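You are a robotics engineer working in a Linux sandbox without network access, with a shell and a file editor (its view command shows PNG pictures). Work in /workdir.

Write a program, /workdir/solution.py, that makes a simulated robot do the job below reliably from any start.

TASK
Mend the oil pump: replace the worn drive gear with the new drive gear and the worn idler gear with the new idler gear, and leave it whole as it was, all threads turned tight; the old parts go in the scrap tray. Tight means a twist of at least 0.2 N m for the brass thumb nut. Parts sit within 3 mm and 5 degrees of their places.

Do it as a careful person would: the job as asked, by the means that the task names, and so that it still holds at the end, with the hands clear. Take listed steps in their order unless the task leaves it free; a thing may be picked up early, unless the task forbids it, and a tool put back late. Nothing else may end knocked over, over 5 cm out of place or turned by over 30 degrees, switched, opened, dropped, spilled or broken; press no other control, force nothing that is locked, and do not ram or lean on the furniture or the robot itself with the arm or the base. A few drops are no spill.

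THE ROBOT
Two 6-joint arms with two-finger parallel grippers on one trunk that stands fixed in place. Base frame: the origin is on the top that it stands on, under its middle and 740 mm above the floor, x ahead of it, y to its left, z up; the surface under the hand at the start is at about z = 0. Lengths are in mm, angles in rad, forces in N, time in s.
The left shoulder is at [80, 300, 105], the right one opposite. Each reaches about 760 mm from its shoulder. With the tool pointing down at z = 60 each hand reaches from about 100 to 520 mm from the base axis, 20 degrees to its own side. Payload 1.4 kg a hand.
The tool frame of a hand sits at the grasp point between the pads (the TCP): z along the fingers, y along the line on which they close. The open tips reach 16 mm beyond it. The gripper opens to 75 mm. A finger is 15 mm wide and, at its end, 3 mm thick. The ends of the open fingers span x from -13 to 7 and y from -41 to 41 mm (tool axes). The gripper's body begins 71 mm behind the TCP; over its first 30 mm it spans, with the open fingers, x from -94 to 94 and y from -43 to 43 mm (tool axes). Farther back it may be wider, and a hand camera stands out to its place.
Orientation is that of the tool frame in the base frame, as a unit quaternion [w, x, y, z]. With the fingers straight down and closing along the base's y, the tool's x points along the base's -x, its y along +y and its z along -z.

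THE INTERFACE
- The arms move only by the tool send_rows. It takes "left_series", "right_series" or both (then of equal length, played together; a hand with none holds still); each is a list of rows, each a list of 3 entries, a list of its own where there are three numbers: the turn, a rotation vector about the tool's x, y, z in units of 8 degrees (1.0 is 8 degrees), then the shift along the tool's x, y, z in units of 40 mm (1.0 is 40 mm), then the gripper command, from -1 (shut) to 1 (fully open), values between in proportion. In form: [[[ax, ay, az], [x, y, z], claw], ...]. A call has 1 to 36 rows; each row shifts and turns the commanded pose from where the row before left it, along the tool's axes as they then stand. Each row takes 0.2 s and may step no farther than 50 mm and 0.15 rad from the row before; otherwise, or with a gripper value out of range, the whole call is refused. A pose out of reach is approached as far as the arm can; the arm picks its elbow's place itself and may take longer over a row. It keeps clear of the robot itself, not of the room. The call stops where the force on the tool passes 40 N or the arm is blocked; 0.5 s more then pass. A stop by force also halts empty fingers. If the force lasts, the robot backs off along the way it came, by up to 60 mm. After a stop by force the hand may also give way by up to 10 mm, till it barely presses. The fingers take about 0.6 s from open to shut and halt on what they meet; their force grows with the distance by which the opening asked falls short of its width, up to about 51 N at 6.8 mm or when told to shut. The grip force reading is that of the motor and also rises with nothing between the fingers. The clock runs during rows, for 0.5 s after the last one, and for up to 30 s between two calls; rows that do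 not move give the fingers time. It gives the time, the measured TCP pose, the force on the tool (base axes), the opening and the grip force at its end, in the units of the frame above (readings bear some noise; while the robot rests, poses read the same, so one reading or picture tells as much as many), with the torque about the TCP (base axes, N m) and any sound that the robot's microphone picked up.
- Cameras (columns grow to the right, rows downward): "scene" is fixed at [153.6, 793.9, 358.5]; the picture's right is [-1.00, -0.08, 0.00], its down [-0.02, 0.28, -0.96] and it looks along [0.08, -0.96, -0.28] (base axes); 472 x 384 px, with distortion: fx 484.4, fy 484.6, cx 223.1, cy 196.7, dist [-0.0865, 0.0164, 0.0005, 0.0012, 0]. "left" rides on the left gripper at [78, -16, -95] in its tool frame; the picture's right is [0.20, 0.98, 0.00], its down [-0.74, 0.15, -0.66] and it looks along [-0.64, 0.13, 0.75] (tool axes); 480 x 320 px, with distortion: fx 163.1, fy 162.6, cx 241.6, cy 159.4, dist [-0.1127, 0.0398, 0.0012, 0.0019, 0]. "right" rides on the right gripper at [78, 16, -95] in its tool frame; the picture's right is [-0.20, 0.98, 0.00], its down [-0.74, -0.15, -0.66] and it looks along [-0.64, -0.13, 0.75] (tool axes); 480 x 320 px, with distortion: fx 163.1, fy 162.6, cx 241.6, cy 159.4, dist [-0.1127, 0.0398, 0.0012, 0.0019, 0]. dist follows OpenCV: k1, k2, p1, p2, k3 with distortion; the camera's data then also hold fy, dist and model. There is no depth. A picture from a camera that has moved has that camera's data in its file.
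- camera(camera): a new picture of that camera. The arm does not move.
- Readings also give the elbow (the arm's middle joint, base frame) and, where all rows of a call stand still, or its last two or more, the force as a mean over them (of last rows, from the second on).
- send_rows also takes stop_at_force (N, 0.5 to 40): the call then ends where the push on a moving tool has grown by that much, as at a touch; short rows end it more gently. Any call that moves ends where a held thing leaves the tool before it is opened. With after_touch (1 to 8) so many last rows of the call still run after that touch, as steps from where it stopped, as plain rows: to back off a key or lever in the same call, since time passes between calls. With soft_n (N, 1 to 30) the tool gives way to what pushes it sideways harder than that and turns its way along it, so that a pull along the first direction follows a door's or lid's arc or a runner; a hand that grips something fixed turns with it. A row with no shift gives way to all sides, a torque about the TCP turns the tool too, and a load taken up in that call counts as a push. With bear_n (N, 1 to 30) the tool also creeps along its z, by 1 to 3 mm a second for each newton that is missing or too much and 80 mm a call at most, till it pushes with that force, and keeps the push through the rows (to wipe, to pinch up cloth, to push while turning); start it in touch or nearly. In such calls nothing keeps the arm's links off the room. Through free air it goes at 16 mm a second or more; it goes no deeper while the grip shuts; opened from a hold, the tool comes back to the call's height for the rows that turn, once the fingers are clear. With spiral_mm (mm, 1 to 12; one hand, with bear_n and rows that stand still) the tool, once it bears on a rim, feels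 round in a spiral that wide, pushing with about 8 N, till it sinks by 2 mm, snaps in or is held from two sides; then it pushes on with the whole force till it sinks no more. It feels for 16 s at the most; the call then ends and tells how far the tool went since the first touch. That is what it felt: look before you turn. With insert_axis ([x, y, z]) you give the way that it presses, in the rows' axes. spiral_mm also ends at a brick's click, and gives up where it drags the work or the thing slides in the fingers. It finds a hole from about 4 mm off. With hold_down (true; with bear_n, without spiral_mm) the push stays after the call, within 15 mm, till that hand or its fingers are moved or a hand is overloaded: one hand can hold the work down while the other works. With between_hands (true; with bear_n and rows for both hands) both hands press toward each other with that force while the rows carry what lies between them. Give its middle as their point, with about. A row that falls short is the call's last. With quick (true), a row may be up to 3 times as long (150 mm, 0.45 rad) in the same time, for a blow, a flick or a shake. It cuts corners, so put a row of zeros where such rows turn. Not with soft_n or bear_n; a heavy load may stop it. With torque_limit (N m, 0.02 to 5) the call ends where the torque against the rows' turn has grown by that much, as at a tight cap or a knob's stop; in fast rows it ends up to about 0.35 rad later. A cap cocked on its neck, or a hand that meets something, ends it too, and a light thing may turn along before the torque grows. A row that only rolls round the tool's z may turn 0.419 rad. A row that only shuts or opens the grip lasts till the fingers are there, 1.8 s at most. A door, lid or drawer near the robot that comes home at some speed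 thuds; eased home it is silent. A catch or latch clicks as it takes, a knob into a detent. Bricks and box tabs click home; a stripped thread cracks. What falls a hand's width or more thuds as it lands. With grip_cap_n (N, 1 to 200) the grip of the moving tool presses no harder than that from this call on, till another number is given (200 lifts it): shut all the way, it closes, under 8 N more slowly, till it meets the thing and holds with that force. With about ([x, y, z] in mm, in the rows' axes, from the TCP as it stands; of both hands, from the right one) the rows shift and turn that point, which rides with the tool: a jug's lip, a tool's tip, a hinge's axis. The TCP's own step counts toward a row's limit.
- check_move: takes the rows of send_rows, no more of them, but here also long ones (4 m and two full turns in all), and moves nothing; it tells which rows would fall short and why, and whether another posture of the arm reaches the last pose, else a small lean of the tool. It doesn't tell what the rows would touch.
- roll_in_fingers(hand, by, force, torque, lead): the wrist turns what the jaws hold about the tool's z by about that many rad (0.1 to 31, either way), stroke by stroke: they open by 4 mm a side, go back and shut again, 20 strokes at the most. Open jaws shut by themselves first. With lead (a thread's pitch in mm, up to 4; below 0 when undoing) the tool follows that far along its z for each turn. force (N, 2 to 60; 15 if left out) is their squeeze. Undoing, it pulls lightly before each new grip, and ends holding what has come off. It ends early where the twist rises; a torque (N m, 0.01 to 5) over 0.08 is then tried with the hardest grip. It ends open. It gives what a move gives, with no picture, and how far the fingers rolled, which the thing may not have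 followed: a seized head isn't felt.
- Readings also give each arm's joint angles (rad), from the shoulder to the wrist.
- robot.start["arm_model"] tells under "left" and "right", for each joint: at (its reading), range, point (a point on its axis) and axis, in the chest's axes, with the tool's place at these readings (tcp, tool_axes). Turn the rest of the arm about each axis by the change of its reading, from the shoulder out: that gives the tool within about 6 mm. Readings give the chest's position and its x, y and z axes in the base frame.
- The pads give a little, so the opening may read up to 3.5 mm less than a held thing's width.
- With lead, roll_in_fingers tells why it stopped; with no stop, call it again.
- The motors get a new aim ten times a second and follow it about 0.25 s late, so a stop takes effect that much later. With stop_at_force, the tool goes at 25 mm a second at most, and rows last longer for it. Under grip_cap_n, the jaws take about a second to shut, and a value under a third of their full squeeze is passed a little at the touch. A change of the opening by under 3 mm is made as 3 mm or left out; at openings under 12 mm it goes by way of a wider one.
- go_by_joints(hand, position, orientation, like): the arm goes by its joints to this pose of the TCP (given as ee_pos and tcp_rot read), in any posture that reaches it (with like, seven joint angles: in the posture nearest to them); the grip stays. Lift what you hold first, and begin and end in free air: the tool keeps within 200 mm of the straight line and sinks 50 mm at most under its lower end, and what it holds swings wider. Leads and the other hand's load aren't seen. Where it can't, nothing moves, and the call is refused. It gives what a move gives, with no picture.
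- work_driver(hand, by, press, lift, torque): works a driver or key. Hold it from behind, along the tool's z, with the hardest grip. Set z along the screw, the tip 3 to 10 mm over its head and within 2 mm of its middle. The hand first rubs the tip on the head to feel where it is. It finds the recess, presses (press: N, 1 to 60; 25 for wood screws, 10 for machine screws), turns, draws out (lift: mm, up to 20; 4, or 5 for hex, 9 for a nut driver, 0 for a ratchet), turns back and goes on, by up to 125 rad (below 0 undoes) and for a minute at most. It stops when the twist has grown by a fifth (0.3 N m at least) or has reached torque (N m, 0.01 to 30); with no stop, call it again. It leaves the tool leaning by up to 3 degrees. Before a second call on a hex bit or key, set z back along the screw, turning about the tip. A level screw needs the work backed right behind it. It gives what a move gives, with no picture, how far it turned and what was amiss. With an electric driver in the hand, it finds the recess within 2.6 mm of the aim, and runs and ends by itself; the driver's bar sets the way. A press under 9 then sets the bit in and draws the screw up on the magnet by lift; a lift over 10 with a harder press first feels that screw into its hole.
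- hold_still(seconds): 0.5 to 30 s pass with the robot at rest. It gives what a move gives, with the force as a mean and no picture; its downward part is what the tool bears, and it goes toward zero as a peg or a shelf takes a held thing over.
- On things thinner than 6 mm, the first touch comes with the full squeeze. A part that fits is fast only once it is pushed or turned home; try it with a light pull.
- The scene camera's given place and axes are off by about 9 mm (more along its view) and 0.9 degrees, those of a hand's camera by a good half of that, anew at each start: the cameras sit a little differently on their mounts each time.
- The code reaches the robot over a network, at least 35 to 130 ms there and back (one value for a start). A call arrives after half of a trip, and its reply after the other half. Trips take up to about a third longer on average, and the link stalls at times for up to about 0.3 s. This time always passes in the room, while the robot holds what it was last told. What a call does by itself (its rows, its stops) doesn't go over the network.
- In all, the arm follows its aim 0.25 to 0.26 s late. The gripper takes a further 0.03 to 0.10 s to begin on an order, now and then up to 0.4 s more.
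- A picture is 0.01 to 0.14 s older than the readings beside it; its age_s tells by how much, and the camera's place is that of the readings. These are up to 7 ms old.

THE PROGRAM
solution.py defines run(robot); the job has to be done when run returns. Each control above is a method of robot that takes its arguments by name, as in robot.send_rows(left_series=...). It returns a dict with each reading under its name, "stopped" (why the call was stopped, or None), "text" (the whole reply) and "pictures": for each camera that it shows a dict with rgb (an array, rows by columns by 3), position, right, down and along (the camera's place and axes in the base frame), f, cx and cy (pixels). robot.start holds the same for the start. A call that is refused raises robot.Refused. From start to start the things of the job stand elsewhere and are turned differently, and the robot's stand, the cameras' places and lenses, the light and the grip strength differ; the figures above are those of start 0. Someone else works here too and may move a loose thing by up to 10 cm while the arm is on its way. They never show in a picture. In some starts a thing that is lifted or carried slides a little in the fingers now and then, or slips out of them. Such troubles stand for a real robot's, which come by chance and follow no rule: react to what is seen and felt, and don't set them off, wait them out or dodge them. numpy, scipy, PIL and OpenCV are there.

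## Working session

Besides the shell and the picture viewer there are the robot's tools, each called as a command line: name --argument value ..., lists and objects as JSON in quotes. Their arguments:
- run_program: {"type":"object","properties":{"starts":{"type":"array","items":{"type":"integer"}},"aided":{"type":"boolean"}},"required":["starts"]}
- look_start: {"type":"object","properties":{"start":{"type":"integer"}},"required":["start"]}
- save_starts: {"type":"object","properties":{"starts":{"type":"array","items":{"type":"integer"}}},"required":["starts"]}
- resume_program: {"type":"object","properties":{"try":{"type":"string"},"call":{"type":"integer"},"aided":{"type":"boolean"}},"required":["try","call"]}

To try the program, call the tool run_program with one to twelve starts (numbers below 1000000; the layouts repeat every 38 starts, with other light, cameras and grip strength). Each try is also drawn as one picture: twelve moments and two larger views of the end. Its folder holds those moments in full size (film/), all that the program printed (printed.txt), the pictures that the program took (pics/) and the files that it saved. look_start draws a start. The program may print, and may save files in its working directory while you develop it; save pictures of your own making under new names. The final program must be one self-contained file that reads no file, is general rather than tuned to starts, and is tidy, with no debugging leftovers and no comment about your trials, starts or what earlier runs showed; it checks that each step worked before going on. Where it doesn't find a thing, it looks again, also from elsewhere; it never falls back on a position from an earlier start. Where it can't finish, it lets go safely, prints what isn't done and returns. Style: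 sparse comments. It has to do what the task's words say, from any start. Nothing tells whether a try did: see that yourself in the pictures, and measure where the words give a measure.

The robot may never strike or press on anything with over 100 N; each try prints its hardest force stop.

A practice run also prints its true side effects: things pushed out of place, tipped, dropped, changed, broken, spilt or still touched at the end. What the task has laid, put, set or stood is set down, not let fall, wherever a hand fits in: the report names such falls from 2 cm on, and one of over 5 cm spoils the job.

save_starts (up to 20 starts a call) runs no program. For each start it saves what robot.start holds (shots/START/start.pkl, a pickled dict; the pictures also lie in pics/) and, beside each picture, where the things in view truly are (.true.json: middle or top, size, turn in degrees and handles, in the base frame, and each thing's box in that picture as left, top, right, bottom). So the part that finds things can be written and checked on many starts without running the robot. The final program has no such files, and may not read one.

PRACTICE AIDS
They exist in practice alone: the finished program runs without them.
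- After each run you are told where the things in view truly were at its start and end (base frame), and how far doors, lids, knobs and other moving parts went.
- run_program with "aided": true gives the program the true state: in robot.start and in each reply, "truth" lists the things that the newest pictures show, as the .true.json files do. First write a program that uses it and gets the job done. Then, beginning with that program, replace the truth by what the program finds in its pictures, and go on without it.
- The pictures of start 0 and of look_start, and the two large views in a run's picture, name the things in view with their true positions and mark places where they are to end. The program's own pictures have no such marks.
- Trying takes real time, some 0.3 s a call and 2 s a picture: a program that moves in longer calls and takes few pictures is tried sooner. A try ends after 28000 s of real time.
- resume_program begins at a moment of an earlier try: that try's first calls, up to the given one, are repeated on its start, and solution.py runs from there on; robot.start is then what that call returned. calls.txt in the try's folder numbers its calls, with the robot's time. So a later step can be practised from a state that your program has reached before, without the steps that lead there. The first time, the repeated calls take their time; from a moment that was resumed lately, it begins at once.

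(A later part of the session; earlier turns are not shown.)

```bash
cd /workdir; cat src/c_shapes.py src/d_arm.py
```

```text
# ---------------------------------------------------------------- shapes

def disc(radius, x=0.0, y=0.0):
    a = np.linspace(0, 2 * np.pi, 48, endpoint=False)
    return np.c_[x + radius * np.cos(a), y + radius * np.sin(a)]


def box(x0, x1, y0, y1):
    return np.array([[x0, y0], [x1, y0], [x1, y1], [x0, y1]], float)


def hull(*outlines):
    return cv2.convexHull(np.vstack(outlines).astype(np.float32))[:, 0].astype(float)


def rim(outline, z, kind=ANY, spacing=2.0):
    closed = np.vstack([outline, outline[:1]])
    return Edges.line(np.c_[closed, np.full(len(closed), z)], None, kind, spacing)


class Shape:
    """Upright prisms (outline, foot, top, kind of its outline or None), further rims, and holes (outline, floor)."""

    GRID = 0.25

    def __init__(self, prisms, rims=(), holes=(), spacing=1.5):
        self.prisms, self.rims = prisms, list(rims)
        self.ends = [(rim(outline, z, kind, spacing), outward) for outline, foot, top, kind in prisms
                     if kind is not None for z, outward in ((top, 1), (foot, -1))]
        self.solids = [(rim(hull(outline), 0, spacing=6), foot, top) for outline, foot, top, _ in prisms]
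        self.hollows = [(rim(outline, 0, spacing=6), floor) for outline, floor in holes]
        self.cloud = np.vstack([side.points + z * UP for side, *ends in self.solids for z in ends])
        corners = np.vstack([p[0] for p in prisms])
        self.low = np.r_[corners.min(0) - 2, min(p[1] for p in prisms)]
        self.high = np.r_[corners.max(0) + 2, max(p[2] for p in prisms)]
        cells = tuple(np.ceil((self.high - self.low)[1::-1] / self.GRID).astype(int) + 1)
        self.foot, self.top = np.full(cells, 1e3, np.float32), np.full(cells, -1e3, np.float32)
        for outline, foot, top, _ in prisms:
            inside = self.raster(outline)
            self.foot[inside] = np.minimum(self.foot[inside], foot)
            self.top[inside] = np.maximum(self.top[inside], top)
        for outline, floor in holes:
            inside = self.raster(outline)
            self.top[inside] = np.minimum(self.top[inside], floor)
        kernel = cv2.getStructuringElement(cv2.MORPH_ELLIPSE, (5, 5))
        self.top, self.foot = cv2.erode(self.top, kernel) - 0.3, cv2.dilate(self.foot, kernel) - 0.01

    def raster(self, outline):
        mask = np.zeros(self.top.shape, np.uint8)
        cv2.fillPoly(mask, [np.round((outline - self.low[:2]) / self.GRID * 16).astype(np.int32)], 1, shift=4)
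        return mask > 0

    def holds(self, points):
        i = ((points[..., 0] - self.low[0]) / self.GRID + 0.5).clip(0, self.top.shape[1] - 1).astype(int)
        j = ((points[..., 1] - self.low[1]) / self.GRID + 0.5).clip(0, self.top.shape[0] - 1).astype(int)
        return (points[..., 2] < self.top[j, i]) & (points[..., 2] > self.foot[j, i])

    def distance(self, points):
        """About how far points are from the shape, below 0 inside it."""
        def beyond(side):
            return (points @ side.outward.T - (side.points * side.outward).sum(1)).max(1)

        least = np.inf
        for side, foot, top in self.solids:
            across, above = beyond(side), np.maximum(foot - points[:, 2], points[:, 2] - top)
            least = np.minimum(least, np.hypot(across.clip(0), above.clip(0)) + np.maximum(across, above).clip(None, 0))
        for side, floor in self.hollows:
            least = np.maximum(least, np.minimum(-beyond(side), points[:, 2] - floor))
        return least

    def edges(self, eye):
        """Rims, and the upright lines where flanks turn away from the eye."""
        parts = list(self.rims)
        for edges, outward in self.ends:
            flank = ((eye - edges.points) * edges.outward).sum(1) > 0
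            face = (eye[2] - edges.points[0, 2]) * outward > 0
            parts.append(edges[flank | face if edges.kind[0] == ANY else flank ^ face])
        for outline, foot, top, kind in self.prisms:
            if kind is None:
                continue
            sides = np.roll(outline, -1, 0) - outline
            normals = unit(sides[:, ::-1] * [1, -1])
            facing = ((eye[:2] - outline) * normals).sum(1) > 0
            convex = (np.roll(normals, 1, 0) * sides).sum(1) < 0
            for i in np.flatnonzero((facing != np.roll(facing, 1)) & convex):
                ends = [[*outline[i], foot + 0.7], [*outline[i], top - 0.7]]
                parts.append(Edges.line(ends, [*(normals[i] + normals[i - 1]), 0], kind, 1.5))
        return Edges.join(parts)


def clearance(balls, shapes):
    """The least distance from balls (centre, radius) to shapes (shape, pose), up to 40."""
    least = 40.0
    for shape, pose in shapes:
        local = apply(inv(pose), balls[:, :3])
        near = norm(np.maximum(shape.low - local, local - shape.high).clip(0), axis=1) - balls[:, 3] < least
        if near.any():
            least = min(least, (shape.distance(local[near]) - balls[near, 3]).min())
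    return least


def hidden(points, eye, shape, pose):
    """Which points a shape at that pose hides from the eye."""
    back = inv(pose)
    points, eye = apply(back, points), apply(back, eye)
    ray = eye - points
    ray[np.abs(ray) < 1e-6] = 1e-6
    a, b = (shape.low - points) / ray, (shape.high - points) / ray
    enter, leave = np.minimum(a, b).max(1).clip(0), np.maximum(a, b).min(1).clip(None, 1)
    result = np.zeros(len(points), bool)
    through = np.flatnonzero(leave > enter)
    if len(through):
        at = enter[through, None] + (leave - enter)[through, None] * np.linspace(0, 1, 70) ** 1.5
        result[through] = shape.holds(points[through, None] + at[..., None] * ray[through, None]).any(1)
    return result


class Finger:
    """The finger on the +y side of the tool, its pad at y = 0."""

    Z = np.array([14.7, 6.7, -1.3, -7.3, -16.3, -31.3, -43.3, -62.0, -75.0])
    OUTER = np.array([2.68, 4.18, 5.64, 6.48, 9.12, 15.54, 20.5, 27.0, 27.0])
    INNER = np.array([0.0, 0.17, 0.26, 0.69, 1.27, 2.21, 3.07, 4.0, 4.0])
    BACK = np.array([-4.0, -12.3, -19.3, -24.8, -33.2, -46.9, -58.5, -100.0, -100.0])
    FRONT = 6.2
    TIP = np.r_[np.c_[BACK, 0 * Z, Z][:4], [[FRONT, 0, Z[0]]]]
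    low, high = np.array([-100.0, -0.5, -75.0]), np.array([8.0, 29.0, 16.0])

    @classmethod
    def holds(cls, points):
        x, y, z = np.moveaxis(points, -1, 0)
        outer, inner, back = (np.interp(-z, -cls.Z, side) for side in (cls.OUTER, cls.INNER, cls.BACK))
        return (x < cls.FRONT + 1.5) & (x > back - 1.5) & (y > inner - 0.5) & (y < outer + 1.5)

    @classmethod
    def poses(cls, width):
        return [frame([0, side * width / 2, 0], np.diag([1.0, side, 1.0])) for side in (1, -1)]

    @classmethod
    def outline(cls, width, eye):
        """The edges of both fingers against the bench, in the tool's frame."""
        z, parts = cls.Z[:7], []
        for side, pose in zip((1, -1), cls.poses(width)):
            lines = [Edges.line(np.c_[cls.FRONT + 0 * z, cls.OUTER[:7], z], [0, 1, 0], DARK_IN, 1.5),
                     Edges.line([[cls.FRONT, 0.5, z[0]], [cls.FRONT, 2.2, z[0]]], UP, DARK_IN, 0.8)]
            if width / 2 - side * eye[1] > 12:
                lines.append(Edges.line(np.c_[cls.BACK[:7], cls.INNER[:7], z], [0, -1, 0], DARK_IN, 1.5))
            parts.append(Edges.join(lines).moved(pose))
        return Edges.join(parts)


@lru_cache
def hand_balls(width):
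    """Balls (centre, radius) that fill the hand, in the tool's frame."""
    parts = [beads([x, -24, -91], [x, 24, -91], 22, 22) for x in (-75, -55, -35, -15)]
    parts += [beads([-44, 0, -110], [-44, 0, -170], 35, 35), beads([-84, 0, -166], [-44, 0, -240], 45, 45),
              beads([0, 0, -140], [60, 0, -135], 14, 14), beads([90, -22, -110], [90, 22, -110], 20, 20)]
    for z in (14, 11, 8, 4.5, 1, -3, -7, -12, -18, -25, -33, -43, -55, -66):
        outer, inner, back = (np.interp(-z, -Finger.Z, side) for side in (Finger.OUTER, Finger.INNER, Finger.BACK))
        r = (outer - inner) / 2
        row = beads([Finger.FRONT - r, inner + r, z], [max(back, -94) + r, inner + r, z], 1.5 * r, 1.5 * r)
        parts += [carried(at, np.c_[row[:, :3], np.full(len(row), r)]) for at in Finger.poses(width)]
    return np.vstack(parts)


def visible(picture, edges, others):
    """Which of these edges show, with others (shape, pose) and the picture's own hand about."""
    shown = picture.shows(picture.project(edges.points))
    for shape, pose in list(others) + picture.hand:
        index = np.flatnonzero(shown)
        shown[index] = ~hidden(edges.points[index], picture.eye, shape, pose)
    return shown


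def view_of(picture, parts, others=()):
    """A view for fit_edges of parts (shape, pose in the fitted frame) among others (shape, pose)."""

    def edges(pose):
        placed = [(shape, pose @ inner) for shape, inner in parts]
        local = Edges.join([shape.edges(apply(inv(at), picture.eye)).moved(inner)
                            for (shape, at), (_, inner) in zip(placed, parts)])
        local = local[visible(picture, local.moved(pose), placed + list(others))]
        pixels = picture.project(apply(pose, local.points)).round() @ [1, 1000]
        return local[np.sort(np.unique(pixels, return_index=True)[1])]

    return picture, edges



# ---------------------------------------------------------------- arms

SIDES = ("left", "right")
JOINTS = [0, 1, 3, 4, 5, 6]
DOWN = np.diag([-1.0, 1.0, -1.0])
OPEN = 75.0


def pointing(place, heading, lean=0.0):
    """A tool pose with the fingers down, the camera looking toward heading, the fingers leaning that way."""
    return frame(place, spin(heading) @ rot([0, -lean, 0]) @ DOWN)


class Chain:
    """An arm's joints."""

    def __init__(self, model, chest):
        self.rest, self.limits = np.array(model["at"])[JOINTS], np.array(model["range"])[JOINTS].T
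        self.points, self.axes = np.array(model["point"])[JOINTS] + chest, unit(np.array(model["axis"])[JOINTS])
        u, _, v = np.linalg.svd(np.array(model["tool_axes"]).T)
        self.tool = frame(np.add(model["tcp"], chest), u @ v)
        self.foot = self.points[0] * [1, 1, 0]

    def links(self, q):
        """The tool's pose, and a point on and the direction of each joint's axis."""
        turned, moved, points, axes = np.eye(3), np.zeros(3), np.empty((6, 3)), np.empty((6, 3))
        for i, angle in enumerate(q - self.rest):
            points[i], axes[i] = turned @ self.points[i] + moved, turned @ self.axes[i]
            turned = turned @ rot(self.axes[i] * angle)
            moved = points[i] - turned @ self.points[i]
        return frame(moved, turned) @ self.tool, points, axes

    def pose(self, q):
        return self.links(q)[0]

    def jacobian(self, q):
        pose, points, axes = self.links(q)
        return pose, np.vstack([np.cross(axes, pose[:3, 3] - points).T, axes.T])

    def seed(self, goal):
        wrist = apply(goal, apply(inv(self.tool), self.points[5])) - self.foot
        tool = self.points[5] - self.foot
        q = np.array([self.rest[0], 0.3, 1.4, 1.3, np.pi / 2, 0.0])
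        q[0] += self.axes[0, 2] * wrap(np.arctan2(wrist[1], wrist[0]) - np.arctan2(tool[1], tool[0]))
        pose, _, axes = self.links(q)
        q[5] = axes[5, 2] * wrap(np.arctan2(*goal[1::-1, 1]) - np.arctan2(*pose[1::-1, 1]))
        return q

    def solve(self, goal, q=None, spare=0.005):
        """Joint angles for a pose. At the joints' limits the place is kept and the tool leans."""
        low, high = self.limits[0] + spare, self.limits[1] - spare
        q = (self.seed(goal) if q is None else q).clip(low, high)
        weights = np.array([1, 1, 1, 20, 20, 20.0])
        for _ in range(40):
            pose, jacobian = self.jacobian(q)
            error, jacobian, free = gap(pose, goal) * weights, jacobian * weights[:, None], np.ones(6, bool)
            for _ in range(3):
                part = jacobian * free
                step = np.linalg.solve(part.T @ part + 0.5 * np.eye(6), part.T @ error)
                stuck = ((q <= low) & (step < 0)) | ((q >= high) & (step > 0))
                if not stuck.any():
                    break
                free &= ~stuck
            size = np.abs(step).max()
            q = (q + step * min(1, 0.3 / max(size, 1e-9))).clip(low, high)
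            if size < 1e-4:
                break
        return q


class Shot(Picture):
    """A hand camera's picture. Its pose follows what is known of the arm."""

    def taken(self, arm):
        self.arm, self.q, self.width = arm, arm.q, arm.width
        return self.refresh()

    def refresh(self):
        self.tool = self.arm.pose_at(self.q)
        self.pose = self.tool @ self.arm.mount
        self.hand = [(Finger, self.tool @ at) for at in Finger.poses(self.width)]
        return self


class Arm:
    """Moves one arm by true poses: it allows for the readings' errors and leads the joints over their friction."""

    DRAG = np.array([9, 4, 19, 27, 23, 21]) * 1e-3
    DRAG_BY_REACH = np.array([0, 7e-5, 0, 0, 0, 0])
    STIFFNESS = 85e3

    def __init__(self, robot, side):
        self.robot, self.side = robot, side
        self.chain = Chain(robot.start["arm_model"][side], np.array(robot.start["chest position"]))
        self.errors = np.zeros(6)
        self.tool_error = np.eye(4)
        self.trim, self.load = np.zeros((2, 6)), 0.0
        self.opening = OPEN
        self.q = self.chain.rest
        self.note(robot.start)
        self.aim = self.origin = self.chain.pose(self.q)
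        self.goal = self.q
        self.given_mount = inv(self.aim) @ Picture(robot.start["pictures"][side]).pose
        self.mount = self.given_mount

    def note(self, reply):
        self.reply = reply
        w, x, y, z = reply[self.side + "_tcp_rot"]
        read = frame(reply[self.side + "_ee_pos"], Rotation.from_quat([x, y, z, w]).as_matrix())
        angles = np.array(reply[self.side + "_joint angles"])[JOINTS]
        self.q = (self.chain.solve(read, angles, -0.1) + angles) / 2
        self.width, self.twist = reply[self.side + "_width"], reply[self.side + "_torque"][2]
        return reply

    def pose_at(self, q):
        return self.chain.pose(q + self.errors) @ self.tool_error

    @property
    def pose(self):
        return self.pose_at(self.q)

    def solve(self, goal, q=None, spare=0.03):
        """Joint readings for a true pose."""
        q = self.chain.solve(goal @ inv(self.tool_error), None if q is None else q + self.errors, -0.1)
        for _ in range(2):
            read = self.chain.pose(q - self.errors)
            read[:3, 3] += goal[:3, 3] - self.pose_at(q - self.errors)[:3, 3]
            q = self.chain.solve(read, q - self.errors, spare) + self.errors
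        return q - self.errors

    def reach(self, points):
        return norm((points - self.chain.foot)[..., :2], axis=-1)

    def bearing(self, point):
        return np.arctan2(*(point - self.chain.foot)[1::-1])

    def sweep(self, start, end, step):
        """Joint readings along a straight line of the joints."""
        distance = norm(gap(self.chain.pose(start), self.chain.pose(end))[:3])
        count = int(max(1.1 * distance / step, np.abs(end - start).max() / min(0.13, step / 120))) + 1
        return list(np.linspace(start, end, count + 1)[1:])

    def line(self, start, end, step):
        """Joint readings along a straight line of the tool."""
        a, b = self.chain.pose(start)[:3, 3], self.chain.pose(end)[:3, 3]
        count = max(1, int(np.ceil(max(norm(b - a) / step, np.abs(end - start).max() / min(0.13, step / 80)))))
        path = []
        for share in np.arange(1, count) / count:
            q = start + share * (end - start)
            path.append(self.chain.solve(frame(a + share * (b - a), self.chain.pose(q)[:3, :3]), q, 0.02))
        return path + [end]

    def send(self, steps, spare=2, **options):
        """Plays aims (poses) and openings (numbers); spare of them may be out of reach. False if it was stopped."""
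        rows, marks, longest = [], [], 3 if options.get("quick") else 1
        for index, aim in enumerate(steps):
            if np.isscalar(aim):
                self.opening, aim = aim, self.aim
            step = gap(self.aim, aim)
            count = int(max(norm(step[:3]) / 49, norm(step[3:]) / 0.147) / longest) + 1
            for _ in range(count):
                shift, turn = step.reshape(2, 3) @ self.aim[:3, :3] / count
                rows.append([(turn / rad(8)).round(6).tolist(), (shift / 40).round(6).tolist(),
                             2 * self.opening / OPEN - 1])
                marks.append((steps[index + 1:], self.opening))
                self.aim = nudged(self.aim, step / count)
        for first in range(0, len(rows), 36):
            reply = self.note(self.robot.send_rows(**{self.side + "_series": rows[first:first + 36]}, **options))
            short = re.search(r"out of reach\D*(\d+)", reply["text"])
            if reply["stopped"] or short:
                self.aim = self.chain.pose(self.q)
                self.relax()
                self.reply = reply
                if reply["stopped"] or not spare:
                    return False
                rest, self.opening = marks[first + int(short[1]) - 1]
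                return bool(rest) and self.send(rest, spare - 1, **options)
        return True

    def aim_for(self, q, way=np.zeros(6)):
        """The aim that brings joints moving that way to rest at q."""
        lever = self.chain.jacobian(q)[1][2]
        lead = way * (self.DRAG + self.DRAG_BY_REACH * np.abs(lever)) + lever * self.load / self.STIFFNESS
        lead += np.select([way < 0, way > 0], self.trim, self.trim.mean(0))
        return self.chain.pose((q + lead).clip(self.chain.limits[0] + 0.004, self.chain.limits[1] - 0.004))

    def follow(self, path, learn=False, ease=True, **options):
        """Plays joint readings and openings, then eases the aim to where no joint creeps."""
        begin, at, way, steps = self.q, self.q, np.zeros(6), []
        for q in path:
            if np.isscalar(q):
                steps.append(q)
                continue
            moving = np.abs(q - at) > 0.0012
            way, at, self.goal = np.where(moving, np.sign(q - at), way), np.where(moving, q, at), q
            steps.append(self.aim_for(at, way))
        if ease:
            steps += [steps[-1], self.aim_for(self.goal)]
        done = self.send(steps, **options)
        if done and learn:
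            far = np.abs(self.q - begin) > 0.02
            self.trim += 0.15 * (self.goal - self.q).clip(-0.006, 0.006) * np.array([way < 0, way > 0]) * far
        return done

    def through(self, poses, step, start=None):
        """Joint readings along straight lines through true poses."""
        path = [self.q if start is None else start]
        for pose in poses:
            near = norm(gap(self.pose_at(path[-1]), pose)[3:]) < 0.8
            path += self.line(path[-1], self.solve(pose, path[-1] if near else None), step)
        return path[1:]

    def move(self, goal, step=40.0, **options):
        return self.follow(self.through([goal], step), learn=True, **options)

    def press(self, poses, step=2.0, **options):
        """Moves through poses that may lie beyond what the tool touches."""
        return self.follow(self.through(poses, step), ease=False, **options)

    def settle(self, goal, within, point=(0, 0, 0), rise=6.0):
        """Comes down to a pose until a point of the tool is close. Returns the shift that the goal needed."""
        shift = np.zeros(3)
        for attempt in range(5):
            if attempt:
                shift -= 0.7 * miss.clip(-4, 4)
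                self.move(shifted(goal, shift + rise * UP), 8)
            self.move(shifted(goal, shift), 5)
            miss = apply(self.pose, point) - apply(goal, point)
            if norm(miss * [1, 1, 0.5]) < within:
                break
        return shift

    def relax(self):
        """Sets the aim anew to where the arm is."""
        for aim in (self.aim_for(self.q), self.chain.pose(self.q)):
            x, y, z, w = Rotation.from_matrix(aim[:3, :3]).as_quat()
            try:
                self.note(self.robot.go_by_joints(hand=self.side, position=aim[:3, 3].tolist(),
                                                  orientation=[w, x, y, z],
                                                  like=list(self.reply[self.side + "_joint angles"])))
            except self.robot.Refused:
                continue
            self.aim = aim
            return

    def grip(self, opening, **options):
        return self.send([opening], **options)

    def look(self):
        shot = Shot(self.robot.camera(camera=self.side)["pictures"][self.side])
        self.q = self.chain.solve(shot.pose @ inv(self.given_mount), self.q, -0.1)
        return shot.taken(self)

    def links(self, q, count=6):
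        """Balls (centre, radius) round the arm from its foot up to a joint."""
        joints = self.chain.links(q + self.errors)[1][:count]
        return np.vstack([beads(a, b, 45, 45) for a, b in zip([self.chain.foot, *joints], joints)])

    def find_mount(self, openings=(OPEN, 45.0, 20.0)):
        """Finds where the camera truly sits from the fingers in its picture."""
        pictures = []
        for opening in openings:
            self.grip(opening)
            pictures.append((self.look(), self.width))
            pictures[-1][0].pose = self.given_mount
        steps = np.arange(-18, 18.1, 1.5)
        shifts, score = np.array(list(itertools.product(steps, repeat=3))), 0
        for picture, width in pictures:
            edges = Finger.outline(width, picture.eye)[::4]
            normals, pixels = edges.in_picture(picture)[1], picture.project(edges.points + shifts[:, None])
            light = np.ascontiguousarray(picture.maps[..., 0])
            rise = picture.read(pixels + 2 * normals, light) - picture.read(pixels - 2 * normals, light)
            score += rise.clip(-0.2, 0.4).mean(1)
        views = [(p, lambda pose, p=p, w=w: Finger.outline(w, apply(inv(pose), p.eye))) for p, w in pictures]
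        fit = fit_edges(frame(shifts[score.argmax()]), views, spread_of(6, 0.5))
        self.mount = inv(fit.pose) @ self.given_mount
        return fit.support


class Survey:
    """A Kalman filter for the pump's place and both arms' reading errors, fed by fits of the pump.

    Each arm has lasting joint errors, a tool error, and joint errors that hold only near one posture.
    """

    LOCAL = np.array([2.5, 2, 2, 2.5, 2.5, 2.5]) * 1e-3

    def __init__(self, arms, pump, doubt=25.0):
        self.arms = arms
        self.first = {arm: 3 + 18 * i for i, arm in enumerate(arms)}
        self.postures = {arm: arm.q for arm in arms}
        self.state = np.r_[pump[:2, 3], yaw_of(pump), np.zeros(36)]
        one = np.r_[np.full(6, 0.025), 1.0, 1.0, 1.5, 0.005, 0.01, 0.005, self.LOCAL]
        self.spread = np.diag(np.r_[doubt, doubt, doubt / 200, one, one] ** 2)

    @property
    def pose(self):
        return upright([*self.state[:2], 0], self.state[2])

    def publish(self):
        for arm, i in self.first.items():
            arm.errors = self.state[i:i + 6] + self.state[i + 12:i + 18]
            arm.tool_error = nudged(np.eye(4), self.state[i + 6:i + 12])

    def age(self, arm, q):
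        keep = np.exp(-0.02 - norm(q - self.postures[arm]) / 0.7)
        self.postures[arm] = q
        local = np.arange(12, 18) + self.first[arm]
        self.state[local] *= keep
        self.spread[local] *= keep
        self.spread[:, local] *= keep
        self.spread[local, local] += (1 - keep ** 2) * self.LOCAL ** 2
        self.publish()

    def slopes(self, shot):
        """How the pump's apparent pose changes with the state."""
        pose, jacobian = shot.arm.chain.jacobian(shot.q + shot.arm.errors)
        carry = -np.eye(6)
        carry[:3, 3:] = cross_matrix(self.pose[:3, 3] - pose[:3, 3])
        slopes, i = np.zeros((6, len(self.state))), self.first[shot.arm]
        slopes[:, i:i + 18] = carry @ np.c_[jacobian, np.kron(np.eye(2), pose[:3, :3]), jacobian]
        slopes[[0, 1, 5], [0, 1, 2]] = 1
        return slopes

    def sight(self, shot, parts, others=(), least=0.5):
        """Fits the pump in a shot and learns from it. Returns the share of its edges that were found."""
        self.age(shot.arm, shot.q)
        slopes = self.slopes(shot.refresh())
        expected = slopes @ self.spread @ slopes.T
        doubt, view = np.sqrt(expected.diagonal()[:3].max()), view_of(shot, parts, others)
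        guess, reaches = self.pose, (5, 4, 3, 2, 1.5, 1.5)
        if doubt > 2.5:
            guess, reaches = slide(guess, view, min(3 * doubt, 45)), (8, 7, 6) + reaches
        fit = fit_edges(guess, [view], 4 * expected + spread_of(2, 0.5), reaches)
        if fit.count < 80:
            return 0.0
        if fit.support > least:
            gain = self.spread @ slopes.T @ inv(expected + inv(fit.information + inv(spread_of(50, 20))))
            self.state += gain @ gap(self.pose, fit.pose)
            self.spread -= gain @ slopes @ self.spread
            self.spread = (self.spread + self.spread.T) / 2
            self.publish()
            shot.refresh()
        return fit.support
```

```bash
cd /workdir; cat src/e_parts.py src/f_search.py
```

```text
# ---------------------------------------------------------------- the pump's parts

STUDS = (62.0, -62.0)
BORES = {"drive": 16.0, "idler": -16.0}
LENGTHS = {"drive": 68.0, "idler": 49.0}
GEAR_SEAT, DECK, NUT_SEAT, STUD_TOP = 35.0, 69.0, 87.2, 97.0
STUB, GEAR_FACE, TOOTH, PITCH = 10.0, 33.7, np.pi / 5, 1.25
BODY = hull(*(disc(27, 0, y) for y in BORES.values()), *(disc(12, 0, y) for y in STUDS))
BOLTS = [(x, y) for x in (-38.55, 38.55) for y in (-83.35, 83.35)]


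def pocket_rim(y):
    edges = rim(disc(19.15, 0, y), DECK, DARK_IN, 1.5)
    return edges[edges.points[:, 1] / y > 0.03]


def teeth():
    flank = np.array([[12.05, 2.5], [15.5, 2.0], [18.8, 0.75]])
    tooth = np.vstack([flank * [1, -1], flank[::-1]])
    outline = np.vstack([tooth @ spin(k * TOOTH)[:2, :2].T for k in range(10)])
    return Shape([(outline, STUB, GEAR_FACE, ANY)], spacing=1.2)


def shaft(length):
    return Shape([(disc(5.5), 0, STUB, ANY), (disc(5.5), GEAR_FACE, length - 0.7, ANY)], spacing=1.2)


PLATE = Shape([(box(-49.5, 49.5, -94.05, 94.05), 1.3, 7.9, YELLOW_IN)]
              + [(disc(5.5, *at), 8, 13, None) for at in BOLTS],
              [rim(box(-47.6, -37.05, -35.3, 35.3), 8.1, YELLOW_OUT)]
              + [rim(disc(7.47, *at), 9.15, YELLOW_OUT, 1.5) for at in BOLTS], spacing=2.5)
HOUSING = Shape([(BODY, 8, DECK, None), (box(-50, 0, -10, 10), 20, 44, None), (box(0, 80, -6, 6), 15, 44, None),
                 (disc(24, 75), 10, 16, None)] + [(disc(4, 0, y), DECK, STUD_TOP, None) for y in STUDS],
                [rim(BODY, DECK)] + [pocket_rim(y) for y in BORES.values()],
                [(disc(19.2, 0, y), GEAR_SEAT + STUB) for y in BORES.values()])
PUMP = [(PLATE, np.eye(4)), (HOUSING, np.eye(4))]
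COVER = [(Shape([(BODY, 0, 10.2, ANY)] + [(disc(12.4, 0, y), 10.2, 18.2, ANY) for y in BORES.values()]
                + [(disc(10.5, 0, y), 10.2, 18.2, ANY) for y in STUDS],
                [rim(disc(7.1, 0, BORES["idler"]), 18.5, YELLOW_IN, 1), rim(disc(6.1, 0, BORES["drive"]), 18.2, ANY, 1)]
                + [rim(disc(4.45, 0, y), 18.2, ANY, 1) for y in STUDS], spacing=2.0), np.eye(4))]
PLUG = np.c_[disc(4, 0, BORES["idler"])[::6], np.full(8, 18.5)]
NUT = [(Shape([(disc(13.55), 6.45, 16, BRASS)], [rim(disc(4), z, DARK_IN, 1) for z in (-0.1, 16)], spacing=1.2),
        np.eye(4)), (Shape([(disc(8), 0, 6.45, ANY)], spacing=1.2), np.eye(4))]
GEARS = {kind: [(teeth(), np.eye(4)), (shaft(length), np.eye(4))] for kind, length in LENGTHS.items()}


def placed(parts, pose):
    return [(shape, pose @ inner) for shape, inner in parts]


CLOSED = PUMP + placed(COVER, frame([0, 0, DECK]))
CLOSED += [part for y in STUDS for part in placed(NUT, frame([0, y, NUT_SEAT]))]
TRAY = [(Shape([(box(-75, 75, -65, 65), 0, 30, RED_IN)], holes=[(box(-70, 70, -60, 60), 4)], spacing=3.0), np.eye(4))]
LEAFLET = [(Shape([(np.array([[22, 0], [205, 0], [150, 270], [137, 270], [22, 43.0]]), -220, 220, None)]),
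            frame(axes=rot([np.pi / 2, 0, 0])))]
POLE = [(Shape([(disc(54, -2), 0, 45, None), (disc(42, -2), 45, 80, None), (disc(30, -15), 80, 130, None),
                (disc(25, -40), 130, 250, None)]), np.eye(4))]
STAND = np.vstack([beads([-20, 0, 100], [-150, 0, 520], 42, 42)]
                  + [beads([60, side * 210, 0], [60, side * 390, 0], 52, 52) for side in (1, -1)])
PINCH = np.array([-1.0, 0.0, 7.0])

# height: over the foot, where the pads' point PINCH is put
Hold = namedtuple("Hold", "height width opening")
BY_RIM, BY_SIDES = Hold(12.5, 27.0, 43.0), Hold(11.5, 54.0, OPEN)
BY_SHAFT, BY_TEETH = Hold(45.7, 11.0, 27.0), Hold(22.0, 37.0, 53.0)

# roll: about the axis of a thing that lies on its side; rise: by so much the grip is shallower
Grasp = namedtuple("Grasp", "arm turn lean hold roll rise", defaults=(0.0, 0.0))

# like: the least likeness at which it counts as seen; tilts: those at which it is looked for, first and then;
# stages: tilts at which it is set down on its way to upright; perches: where it can stand in the pump (y, z)
Kind = namedtuple("Kind", "parts holds weight like tilts stages perches")
ANY_TILT = range(15, 166, 15)
GEAR_TILTS = (0,), (*ANY_TILT, 180)
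IN_POCKETS = list(itertools.product(BORES.values(), (GEAR_SEAT, DECK - STUB)))
ON_STUD = list(itertools.product(STUDS, (NUT_SEAT, 92, STUD_TOP)))
ON_STUDS = [(0, z) for z in (DECK, 78, 88, STUD_TOP)]
KINDS = {"nut": Kind(NUT, [BY_RIM], 0.6, 0.48, ((0, 180), ANY_TILT), (0, 22, 95, 105, 180), ON_STUD),
         "cover": Kind(COVER, [BY_SIDES], 2.0, 0.3, ((0,), (20, 40, 180)), (0,), ON_STUDS),
         "drive": Kind(GEARS["drive"], [BY_SHAFT, BY_TEETH], 1.7, 0.19, GEAR_TILTS, (0, 88, 120), IN_POCKETS),
         "idler": Kind(GEARS["idler"], [BY_SHAFT, BY_TEETH], 1.6, 0.19, GEAR_TILTS, (0, 88, 120), IN_POCKETS),
         "tray": Kind(TRAY, [], 0.0, 0.45, (), (), [])}


class Thing:
    """A loose thing. Its pose is that of its foot and rides on an anchor (pump, tray or arm), if it has one."""

    def __init__(self, name, kind, hue, seat=None):
        self.name, self.kind, self.hue, self.seat = name, kind, hue, seat
        vars(self).update(KINDS[kind]._asdict())
        self.cloud = np.vstack([shape.cloud for shape, _ in self.parts])
        self.dots = np.c_[self.cloud, np.zeros(len(self.cloud))]
        self.middle = np.array([0, 0, 22.0 if kind in GEARS else 10.0])
        self.phases = [upright([0, 0, 0], k * TOOTH / 3) for k in ((0, 1, -1) if kind in GEARS else [0])]
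        self.anchor, self.local, self.lost = None, np.eye(4), True
        self.hold = None
        self.misses, self.failed, self.signs = [], [], np.zeros((2, 2))

    @property
    def pose(self):
        return self.local if self.anchor is None else self.anchor.pose @ self.local

    @property
    def place(self):
        return apply(self.pose, self.middle)

    @property
    def top(self):
        return apply(self.pose, self.cloud)[:, 2].max()

    @property
    def shapes(self):
        return placed(self.parts, self.pose)

    @property
    def tilted(self):
        return self.pose[2, 2] < 0.95

    @property
    def spacing(self):
        """The middles of two such things can't be closer than this."""
        return 0.63 * self.holds[-1].width

    def set(self, pose, anchor=None):
        self.anchor, self.lost = anchor, False
        self.local = pose if anchor is None else inv(anchor.pose) @ pose

    def lose(self):
        self.set(self.pose)
        self.lost = True

    def overturned(self, pose):
        """The pose that looks much the same: the cover end for end, a gear or nut with its shaft the other way."""
        if self.kind == "cover":
            return pose @ upright([0, 0, 0], np.pi)
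        body = self.parts[0][0]
        return pose @ frame((body.low[2] + body.high[2]) * UP, rot([np.pi, 0, 0]))

    def floor(self, pose):
        return apply(pose, self.cloud)[:, 2].min()

    def resting(self, place, axes):
        """The pose with these axes in which the middle is over a place and the lowest point level with it."""
        return frame([*(place[:2] - axes[:2] @ self.middle), place[2] - self.floor(frame(axes=axes))], axes)

    def lies(self, pose):
        return abs(pose[2, 2]) < 0.95 and self.kind != "cover"

    def turns(self, pose):
        return (0.0, np.pi) if self.lies(pose) or self.kind == "cover" else np.arange(16) * np.pi / 8

    def tool(self, grasp, pose=None, back=0.0):
        """The tool's pose for a grasp, or drawn back from it. If the thing lies, turn and lean count to its foot."""
        pose, (_, turn, lean, hold, roll, rise) = self.pose if pose is None else pose, grasp
        if self.kind == "cover":
            tool = pose @ pointing(hold.height * UP, turn + np.pi / 2, lean)
        elif self.lies(pose):
            tool = pointing(apply(pose, hold.height * UP), turn + np.arctan2(*-pose[1::-1, 2]), lean * np.cos(turn))
        else:
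            tool = pointing(apply(pose, hold.height * UP), turn, lean)
        tool = nudged(tool, np.r_[0, 0, 0, roll * pose[:3, 2]]) @ frame(-PINCH)
        rise += max(self.floor(pose) + 2.5 - apply(tool, Finger.TIP)[:, 2].min(), 0)
        up = unit(UP - tool[2, 1] * tool[:3, 1])
        return shifted(tool, rise * up + back * unit(up - tool[:3, 2]))


# ---------------------------------------------------------------- finding things on the bench

CELL = 4.0
BENCH = grid(np.arange(-80, 620, CELL), np.arange(-600, 601, CELL), [0])[:, :, 0]


def from_above(shots, z, measure, screens=()):
    """A measure of each shot over the bench's cells at a height; NaN where the shot doesn't show the cell."""
    layers, points = [], BENCH + np.multiply.outer(z, UP)
    for shot in shots:
        pixels = shot.project(points)
        shown = shot.shows(pixels, 5) & (shot.read(pixels, shot.free) > 0.9) & (norm(BENCH - shot.eye, axis=2) < 560)
        for screen in screens:
            shown[shown] = ~hidden(points[shown], shot.eye, *screen)
        layers.append(np.where(shown, shot.read(pixels, measure(shot).astype(np.float32)), np.nan))
    return np.array(layers)


def apart(place):
    return norm((BENCH - place)[..., :2], axis=2)


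def peaks(score, count, distance):
    """The highest cells, some distance apart."""
    score, found = score.copy(), []
    for _ in range(count):
        cell = np.unravel_index(score.argmax(), score.shape)
        found.append(cell)
        score[apart(BENCH[cell]) < distance] = score.min()
    return found


def matches(share, pattern, yaws):
    """Poses at which a pattern (a function of x and y in its own frame) fits a map of the bench, best first."""
    steps, scores = np.arange(-280, 281, CELL), []
    for yaw in yaws:
        kernel = pattern(*np.moveaxis(grid(steps, steps) @ spin(yaw)[:2, :2], 2, 0))
        scores.append(cv2.filter2D(share, -1, kernel / (kernel > 0).sum(), borderType=cv2.BORDER_CONSTANT))
    best, turn = np.max(scores, 0), np.argmax(scores, 0)
    return [upright(BENCH[cell], yaws[turn[cell]]) for cell in peaks(best, 3, 60) if best[cell] > 0.08]


def slabs(shots, z, colour, length, width):
    """Likely poses of a coloured rectangle."""

    def pattern(x, y):
        outside = np.maximum(np.abs(x) - length / 2, np.abs(y) - width / 2)
        return (outside < 0) - 0.7 * (np.abs(outside - 16) < 12)

    layers = from_above(shots, z, colour)
    return matches(np.nansum(layers, 0) / (np.isfinite(layers).sum(0) + 1), pattern, rad(np.arange(-90, 90, 6)))


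def tint(shot, channel, least):
    """Where a shot is that much more yellow (1) or red (2) than its middling colour."""
    values = shot.maps[..., channel]
    return ((values - np.median(values) - least) / 0.15 + 0.5).clip(0, 1)


def yellow(shot):
    return tint(shot, 1, 0.5) * (1 - tint(shot, 2, 0.75))


def red(shot):
    return tint(shot, 2, 0.8)


def rusty(shot):
    return tint(shot, 2, 0.17) * (1 - tint(shot, 1, 0.75)) * (1 - red(shot))


def grey(shot):
    return 1 - colour(shot)


def texture(shot):
    light = shot.maps[..., 0]
    detail = np.abs(cv2.GaussianBlur(light, (0, 0), 0.8) - cv2.GaussianBlur(light, (0, 0), 2.0))
    detail = cv2.GaussianBlur(detail, (0, 0), 3.0)
    return ((detail - np.percentile(detail, 20)) / 0.04).clip(0, 1)


def colour(shot):
    tints = cv2.GaussianBlur(shot.maps[..., 1:], (0, 0), 1.0)
    return (norm(tints - np.median(tints, (0, 1)), axis=2) / 0.4 - 0.3).clip(0, 1)


def in_all(*sources):
    """The least that any shot shows of a measure at each cell, so that what only hides the cell drops out."""
    return np.fmin.reduce(from_above(*sources))


def footprint(shapes, margin=0.0):
    """The bench's cells under shapes."""
    mask = np.zeros(BENCH.shape[:2], np.uint8)
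    for shape, pose in shapes:
        for side, *ends in shape.solids:
            cells = (apply(pose, np.vstack([side.points + z * UP for z in ends])) - BENCH[0, 0])[:, 1::-1] / CELL
            cv2.fillConvexPoly(mask, hull(cells).round().astype(np.int32), 1)
    return room_round(mask > 0) <= margin


def room_round(taken):
    return CELL * cv2.distanceTransform((~taken).astype(np.uint8), cv2.DIST_L2, 5).clip(0, 1000)


def blobs(share, radius):
    steps = np.arange(-30, 31) * CELL
    kernel = norm(grid(steps, steps), axis=2) <= radius
    return cv2.filter2D(np.nan_to_num(share), -1, kernel / kernel.sum())


def find_leaflet(shots):
    """The pose of the middle of the leaflet's front foot, x pointing behind it."""

    def pattern(x, y):
        outside = np.maximum(-x, np.abs(y) - 212)
        return ((outside < 0) - 2.0 * (outside > 0) * (outside < 36)) * (x < 90)

    share = np.nan_to_num(3 * in_all(shots, 0, texture)).clip(0, 1) * (BENCH[..., 0] > 130)
    return matches(share, pattern, rad(np.arange(-45, 46, 3)))[:1]


def survey_pump(arms, shots):
    """Finds the pump in the shots and learns the arms' errors from it."""

    def attempt(pose):
        survey = Survey(arms, pose)
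        survey.publish()
        size = [len(view_of(shot.refresh(), CLOSED)[1](pose)) / norm(shot.eye - pose[:3, 3]) for shot in shots]
        return survey, sum(max(survey.sight(shots[i], CLOSED) - 0.45, 0) for i in np.argsort(size)[::-1])

    for pose in slabs(shots, 8, yellow, 99, 188):
        tries = [attempt(pose @ upright([0, 0, 0], turn)) for turn in (0, np.pi)]
        survey, score = max(tries, key=lambda pair: pair[1])
        if score > 0.4:
            survey.publish()
            for shot in shots:
                shot.refresh()
            return survey
    return None


def fit_resting(pose, view, doubt):
    """Fits a thing that rests on something level, its place known to about doubt."""
    tipped, turn = abs(pose[2, 2]) < 0.997, min(1.5 * doubt, 5)
    spread = spread_of([doubt, doubt, min(doubt, 3)], [0.5 + 1.5 * tipped, 0.5 + 1.5 * tipped, turn])
    spread[3:, 3:] += tipped * np.outer(pose[:3, 2], pose[:3, 2]) * rad(turn) ** 2
    if doubt > 3:
        pose = slide(pose, view, 2.5 * doubt)
    return fit_edges(pose, [view], spread, (3, 2.5, 2, 1.5, 1.5))


def attitudes(thing, tilts):
    """Axes that a thing may have at these tilts, some degrees apart."""
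    spins = {"nut": [0.0], "cover": rad(np.arange(0, 360, 12))}.get(thing.kind, np.arange(3) * TOOTH / 3)
    for tilt in rad(tilts):
        count = max(round((16 if thing.kind == "cover" else 26) * np.sin(tilt)), 1)
        for yaw, own in itertools.product(np.arange(count) * 2 * np.pi / count, spins):
            yield spin(yaw) @ rot([0, tilt, 0]) @ spin(own)


def heat(picture, edges, span):
    """The likeness of edges for each shift by up to span pixels, spread a little to allow for the camera's error."""
    if len(edges) < 10:
        return np.zeros((1, 1), np.float32)
    pixels, normals = edges.in_picture(picture)
    corner = pixels.round().min(0)
    columns, rows = (pixels.round() - corner).astype(int).T
    pattern = np.zeros((rows.max() + 1, columns.max() + 1, 2), np.float32)
    pattern[rows, columns] = doubled(normals) / max(len(edges), 40)
    patch = cv2.warpAffine(picture.grain, np.c_[np.eye(2), span - corner], np.add(pattern.shape[1::-1], 2 * span))
    result = cv2.matchTemplate(patch, pattern, cv2.TM_CCORR)
    for loss in (0.0, 0.01, 0.01, 0.02, 0.02, 0.02, 0.02, 0.02):
        result = np.maximum(result, cv2.dilate(result, None) - loss)
    return result


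def fit_in_all(pose, views):
    """Fits one attitude to several views, each of which may show the place a little differently. A pose for each."""
    poses = [slide(pose, view, 8) for view in views]
    for turn, reaches in ((6, (3, 2.5)), (4, (2.5, 2)), (2, (2, 1.5)), (0.1, (1.5,))):
        spread = spread_of(2.5, turn)
        fits = [fit_edges(pose, [view], spread, reaches) for pose, view in zip(poses, views)]
        weights = [inv(inv(fit.information + inv(spread))[3:, 3:]) for fit in fits]
        mean = np.linalg.solve(sum(weights), sum(w @ gap(poses[0], fit.pose)[3:] for w, fit in zip(weights, fits)))
        poses = [frame(fit.pose[:3, 3], rot(mean) @ poses[0][:3, :3]) for fit in fits]
    return poses


def joint_likeness(poses, views):
    split = norm(np.ptp([pose[:2, 3] for pose in poses], axis=0))
    return np.mean(list(map(likeness, poses, views))) - 0.01 * max(split - 14, 0)


def recognise(thing, place, shots, others, tilts, rivals):
    """The poses, one for each shot, at which a thing resting near a place, clear of rivals, explains the shots best."""
    parts, depth = placed(thing.parts, frame(-thing.middle)), 28 if place[2] > 20 else 4
    offsets = grid(np.arange(-26, 27, 2), np.arange(-26, 27, 2), np.arange(-depth, depth + 1, 4)).reshape(-1, 3)
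    shifts = [shot.project(place + 15 * UP + offsets) - shot.project(place + 15 * UP) for shot in shots]
    odds = -0.004 * norm(offsets[:, :2], axis=1)
    odds -= sum(norm((place + offsets - at)[:, :2], axis=1) < thing.spacing for at in rivals)
    tries = []
    for axes in attitudes(thing, tilts):
        pose = thing.resting(place, axes) @ frame(thing.middle)
        score = odds + sum(shot.read(shift + 45, heat(shot, view_of(shot, parts)[1](pose).moved(pose), 45))
                           for shot, shift in zip(shots, shifts))
        tries.append((score.max(), shifted(pose, offsets[score.argmax()])))
    views = [view_of(shot, parts, others) for shot in shots]
    fits = [fit_in_all(guess, views) for _, guess in sorted(tries, key=lambda pair: -pair[0])[:8]]
    return [pose @ frame(-thing.middle) for pose in max(fits, key=lambda poses: joint_likeness(poses, views))]


SHAFT_SIGN = {"drive": 0.5, "idler": 0.2}  # as much as the shaft of a lying gear shows in three shots


def end_signs(thing, pose, shot, others):
    """How much a shot speaks for each kind alike (rows), as it is or overturned (columns)."""
    signs = np.zeros((2, 2))
    for j, at in enumerate((pose, thing.overturned(pose))):
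        if thing.kind == "cover":
            pixels = shot.project(apply(at, PLUG))
            signs[:, j] = (shot.read(pixels, yellow(shot)) * shot.shows(pixels)).mean()
        if thing.kind == "nut":
            view = view_of(shot, NUT, others)
            at = fit_edges(at, [view], spread_of(2.5, 2), (3, 2, 1.5, 1.5)).pose
            signs[:, j] = likeness(at, view) * (1 - 0.1 * at[2, 2])  # brass on brass shows poorly
        for i, parts in enumerate(GEARS.values() if thing.kind in GEARS else ()):
            edges = view_of(shot, parts[1:], others + placed(parts[:1], pose))[1](at).moved(at)
            if len(edges):
                signs[i, j] = (agreement(shot, *edges.in_picture(shot)) - 0.25).sum() / 100
    return signs


def speak_against(signs, margin):
    return signs[:, 1].max() > signs[:, 0].max() + margin


def judge(thing, poses, shots, others):
    """How sure it is that the shots show a thing at these poses: (likeness to spare, thing, pose, end signs)."""
    signs = sum(end_signs(thing, pose, shot, others) for pose, shot in zip(poses, shots))
    if speak_against(signs, 0.1):
        poses, signs = list(map(thing.overturned, poses)), signs[:, ::-1]
    own = signs[int(thing.kind == "idler"), 0]
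    doubt = min(signs.max() - own, 0.1)
    if abs(poses[0][2, 2]) < 0.99:
        doubt += 0.05 if thing.kind == "nut" else 0.1
        doubt += 0.12 * np.clip(1 - own / SHAFT_SIGN[thing.kind], 0, 1) if thing.kind in GEARS else 0
    core = np.c_[disc(9)[::4], np.full(12, thing.middle[2])]
    hue = np.mean([shot.read(shot.project(apply(pose, core)), thing.hue(shot)) for pose, shot in zip(poses, shots)])
    doubt += 0.5 * max(0.7 - hue, 0)
    like = joint_likeness(poses, [view_of(shot, thing.parts, others) for shot in shots])
    return like - thing.like - 0.02 - doubt, thing, poses[-1], signs
```

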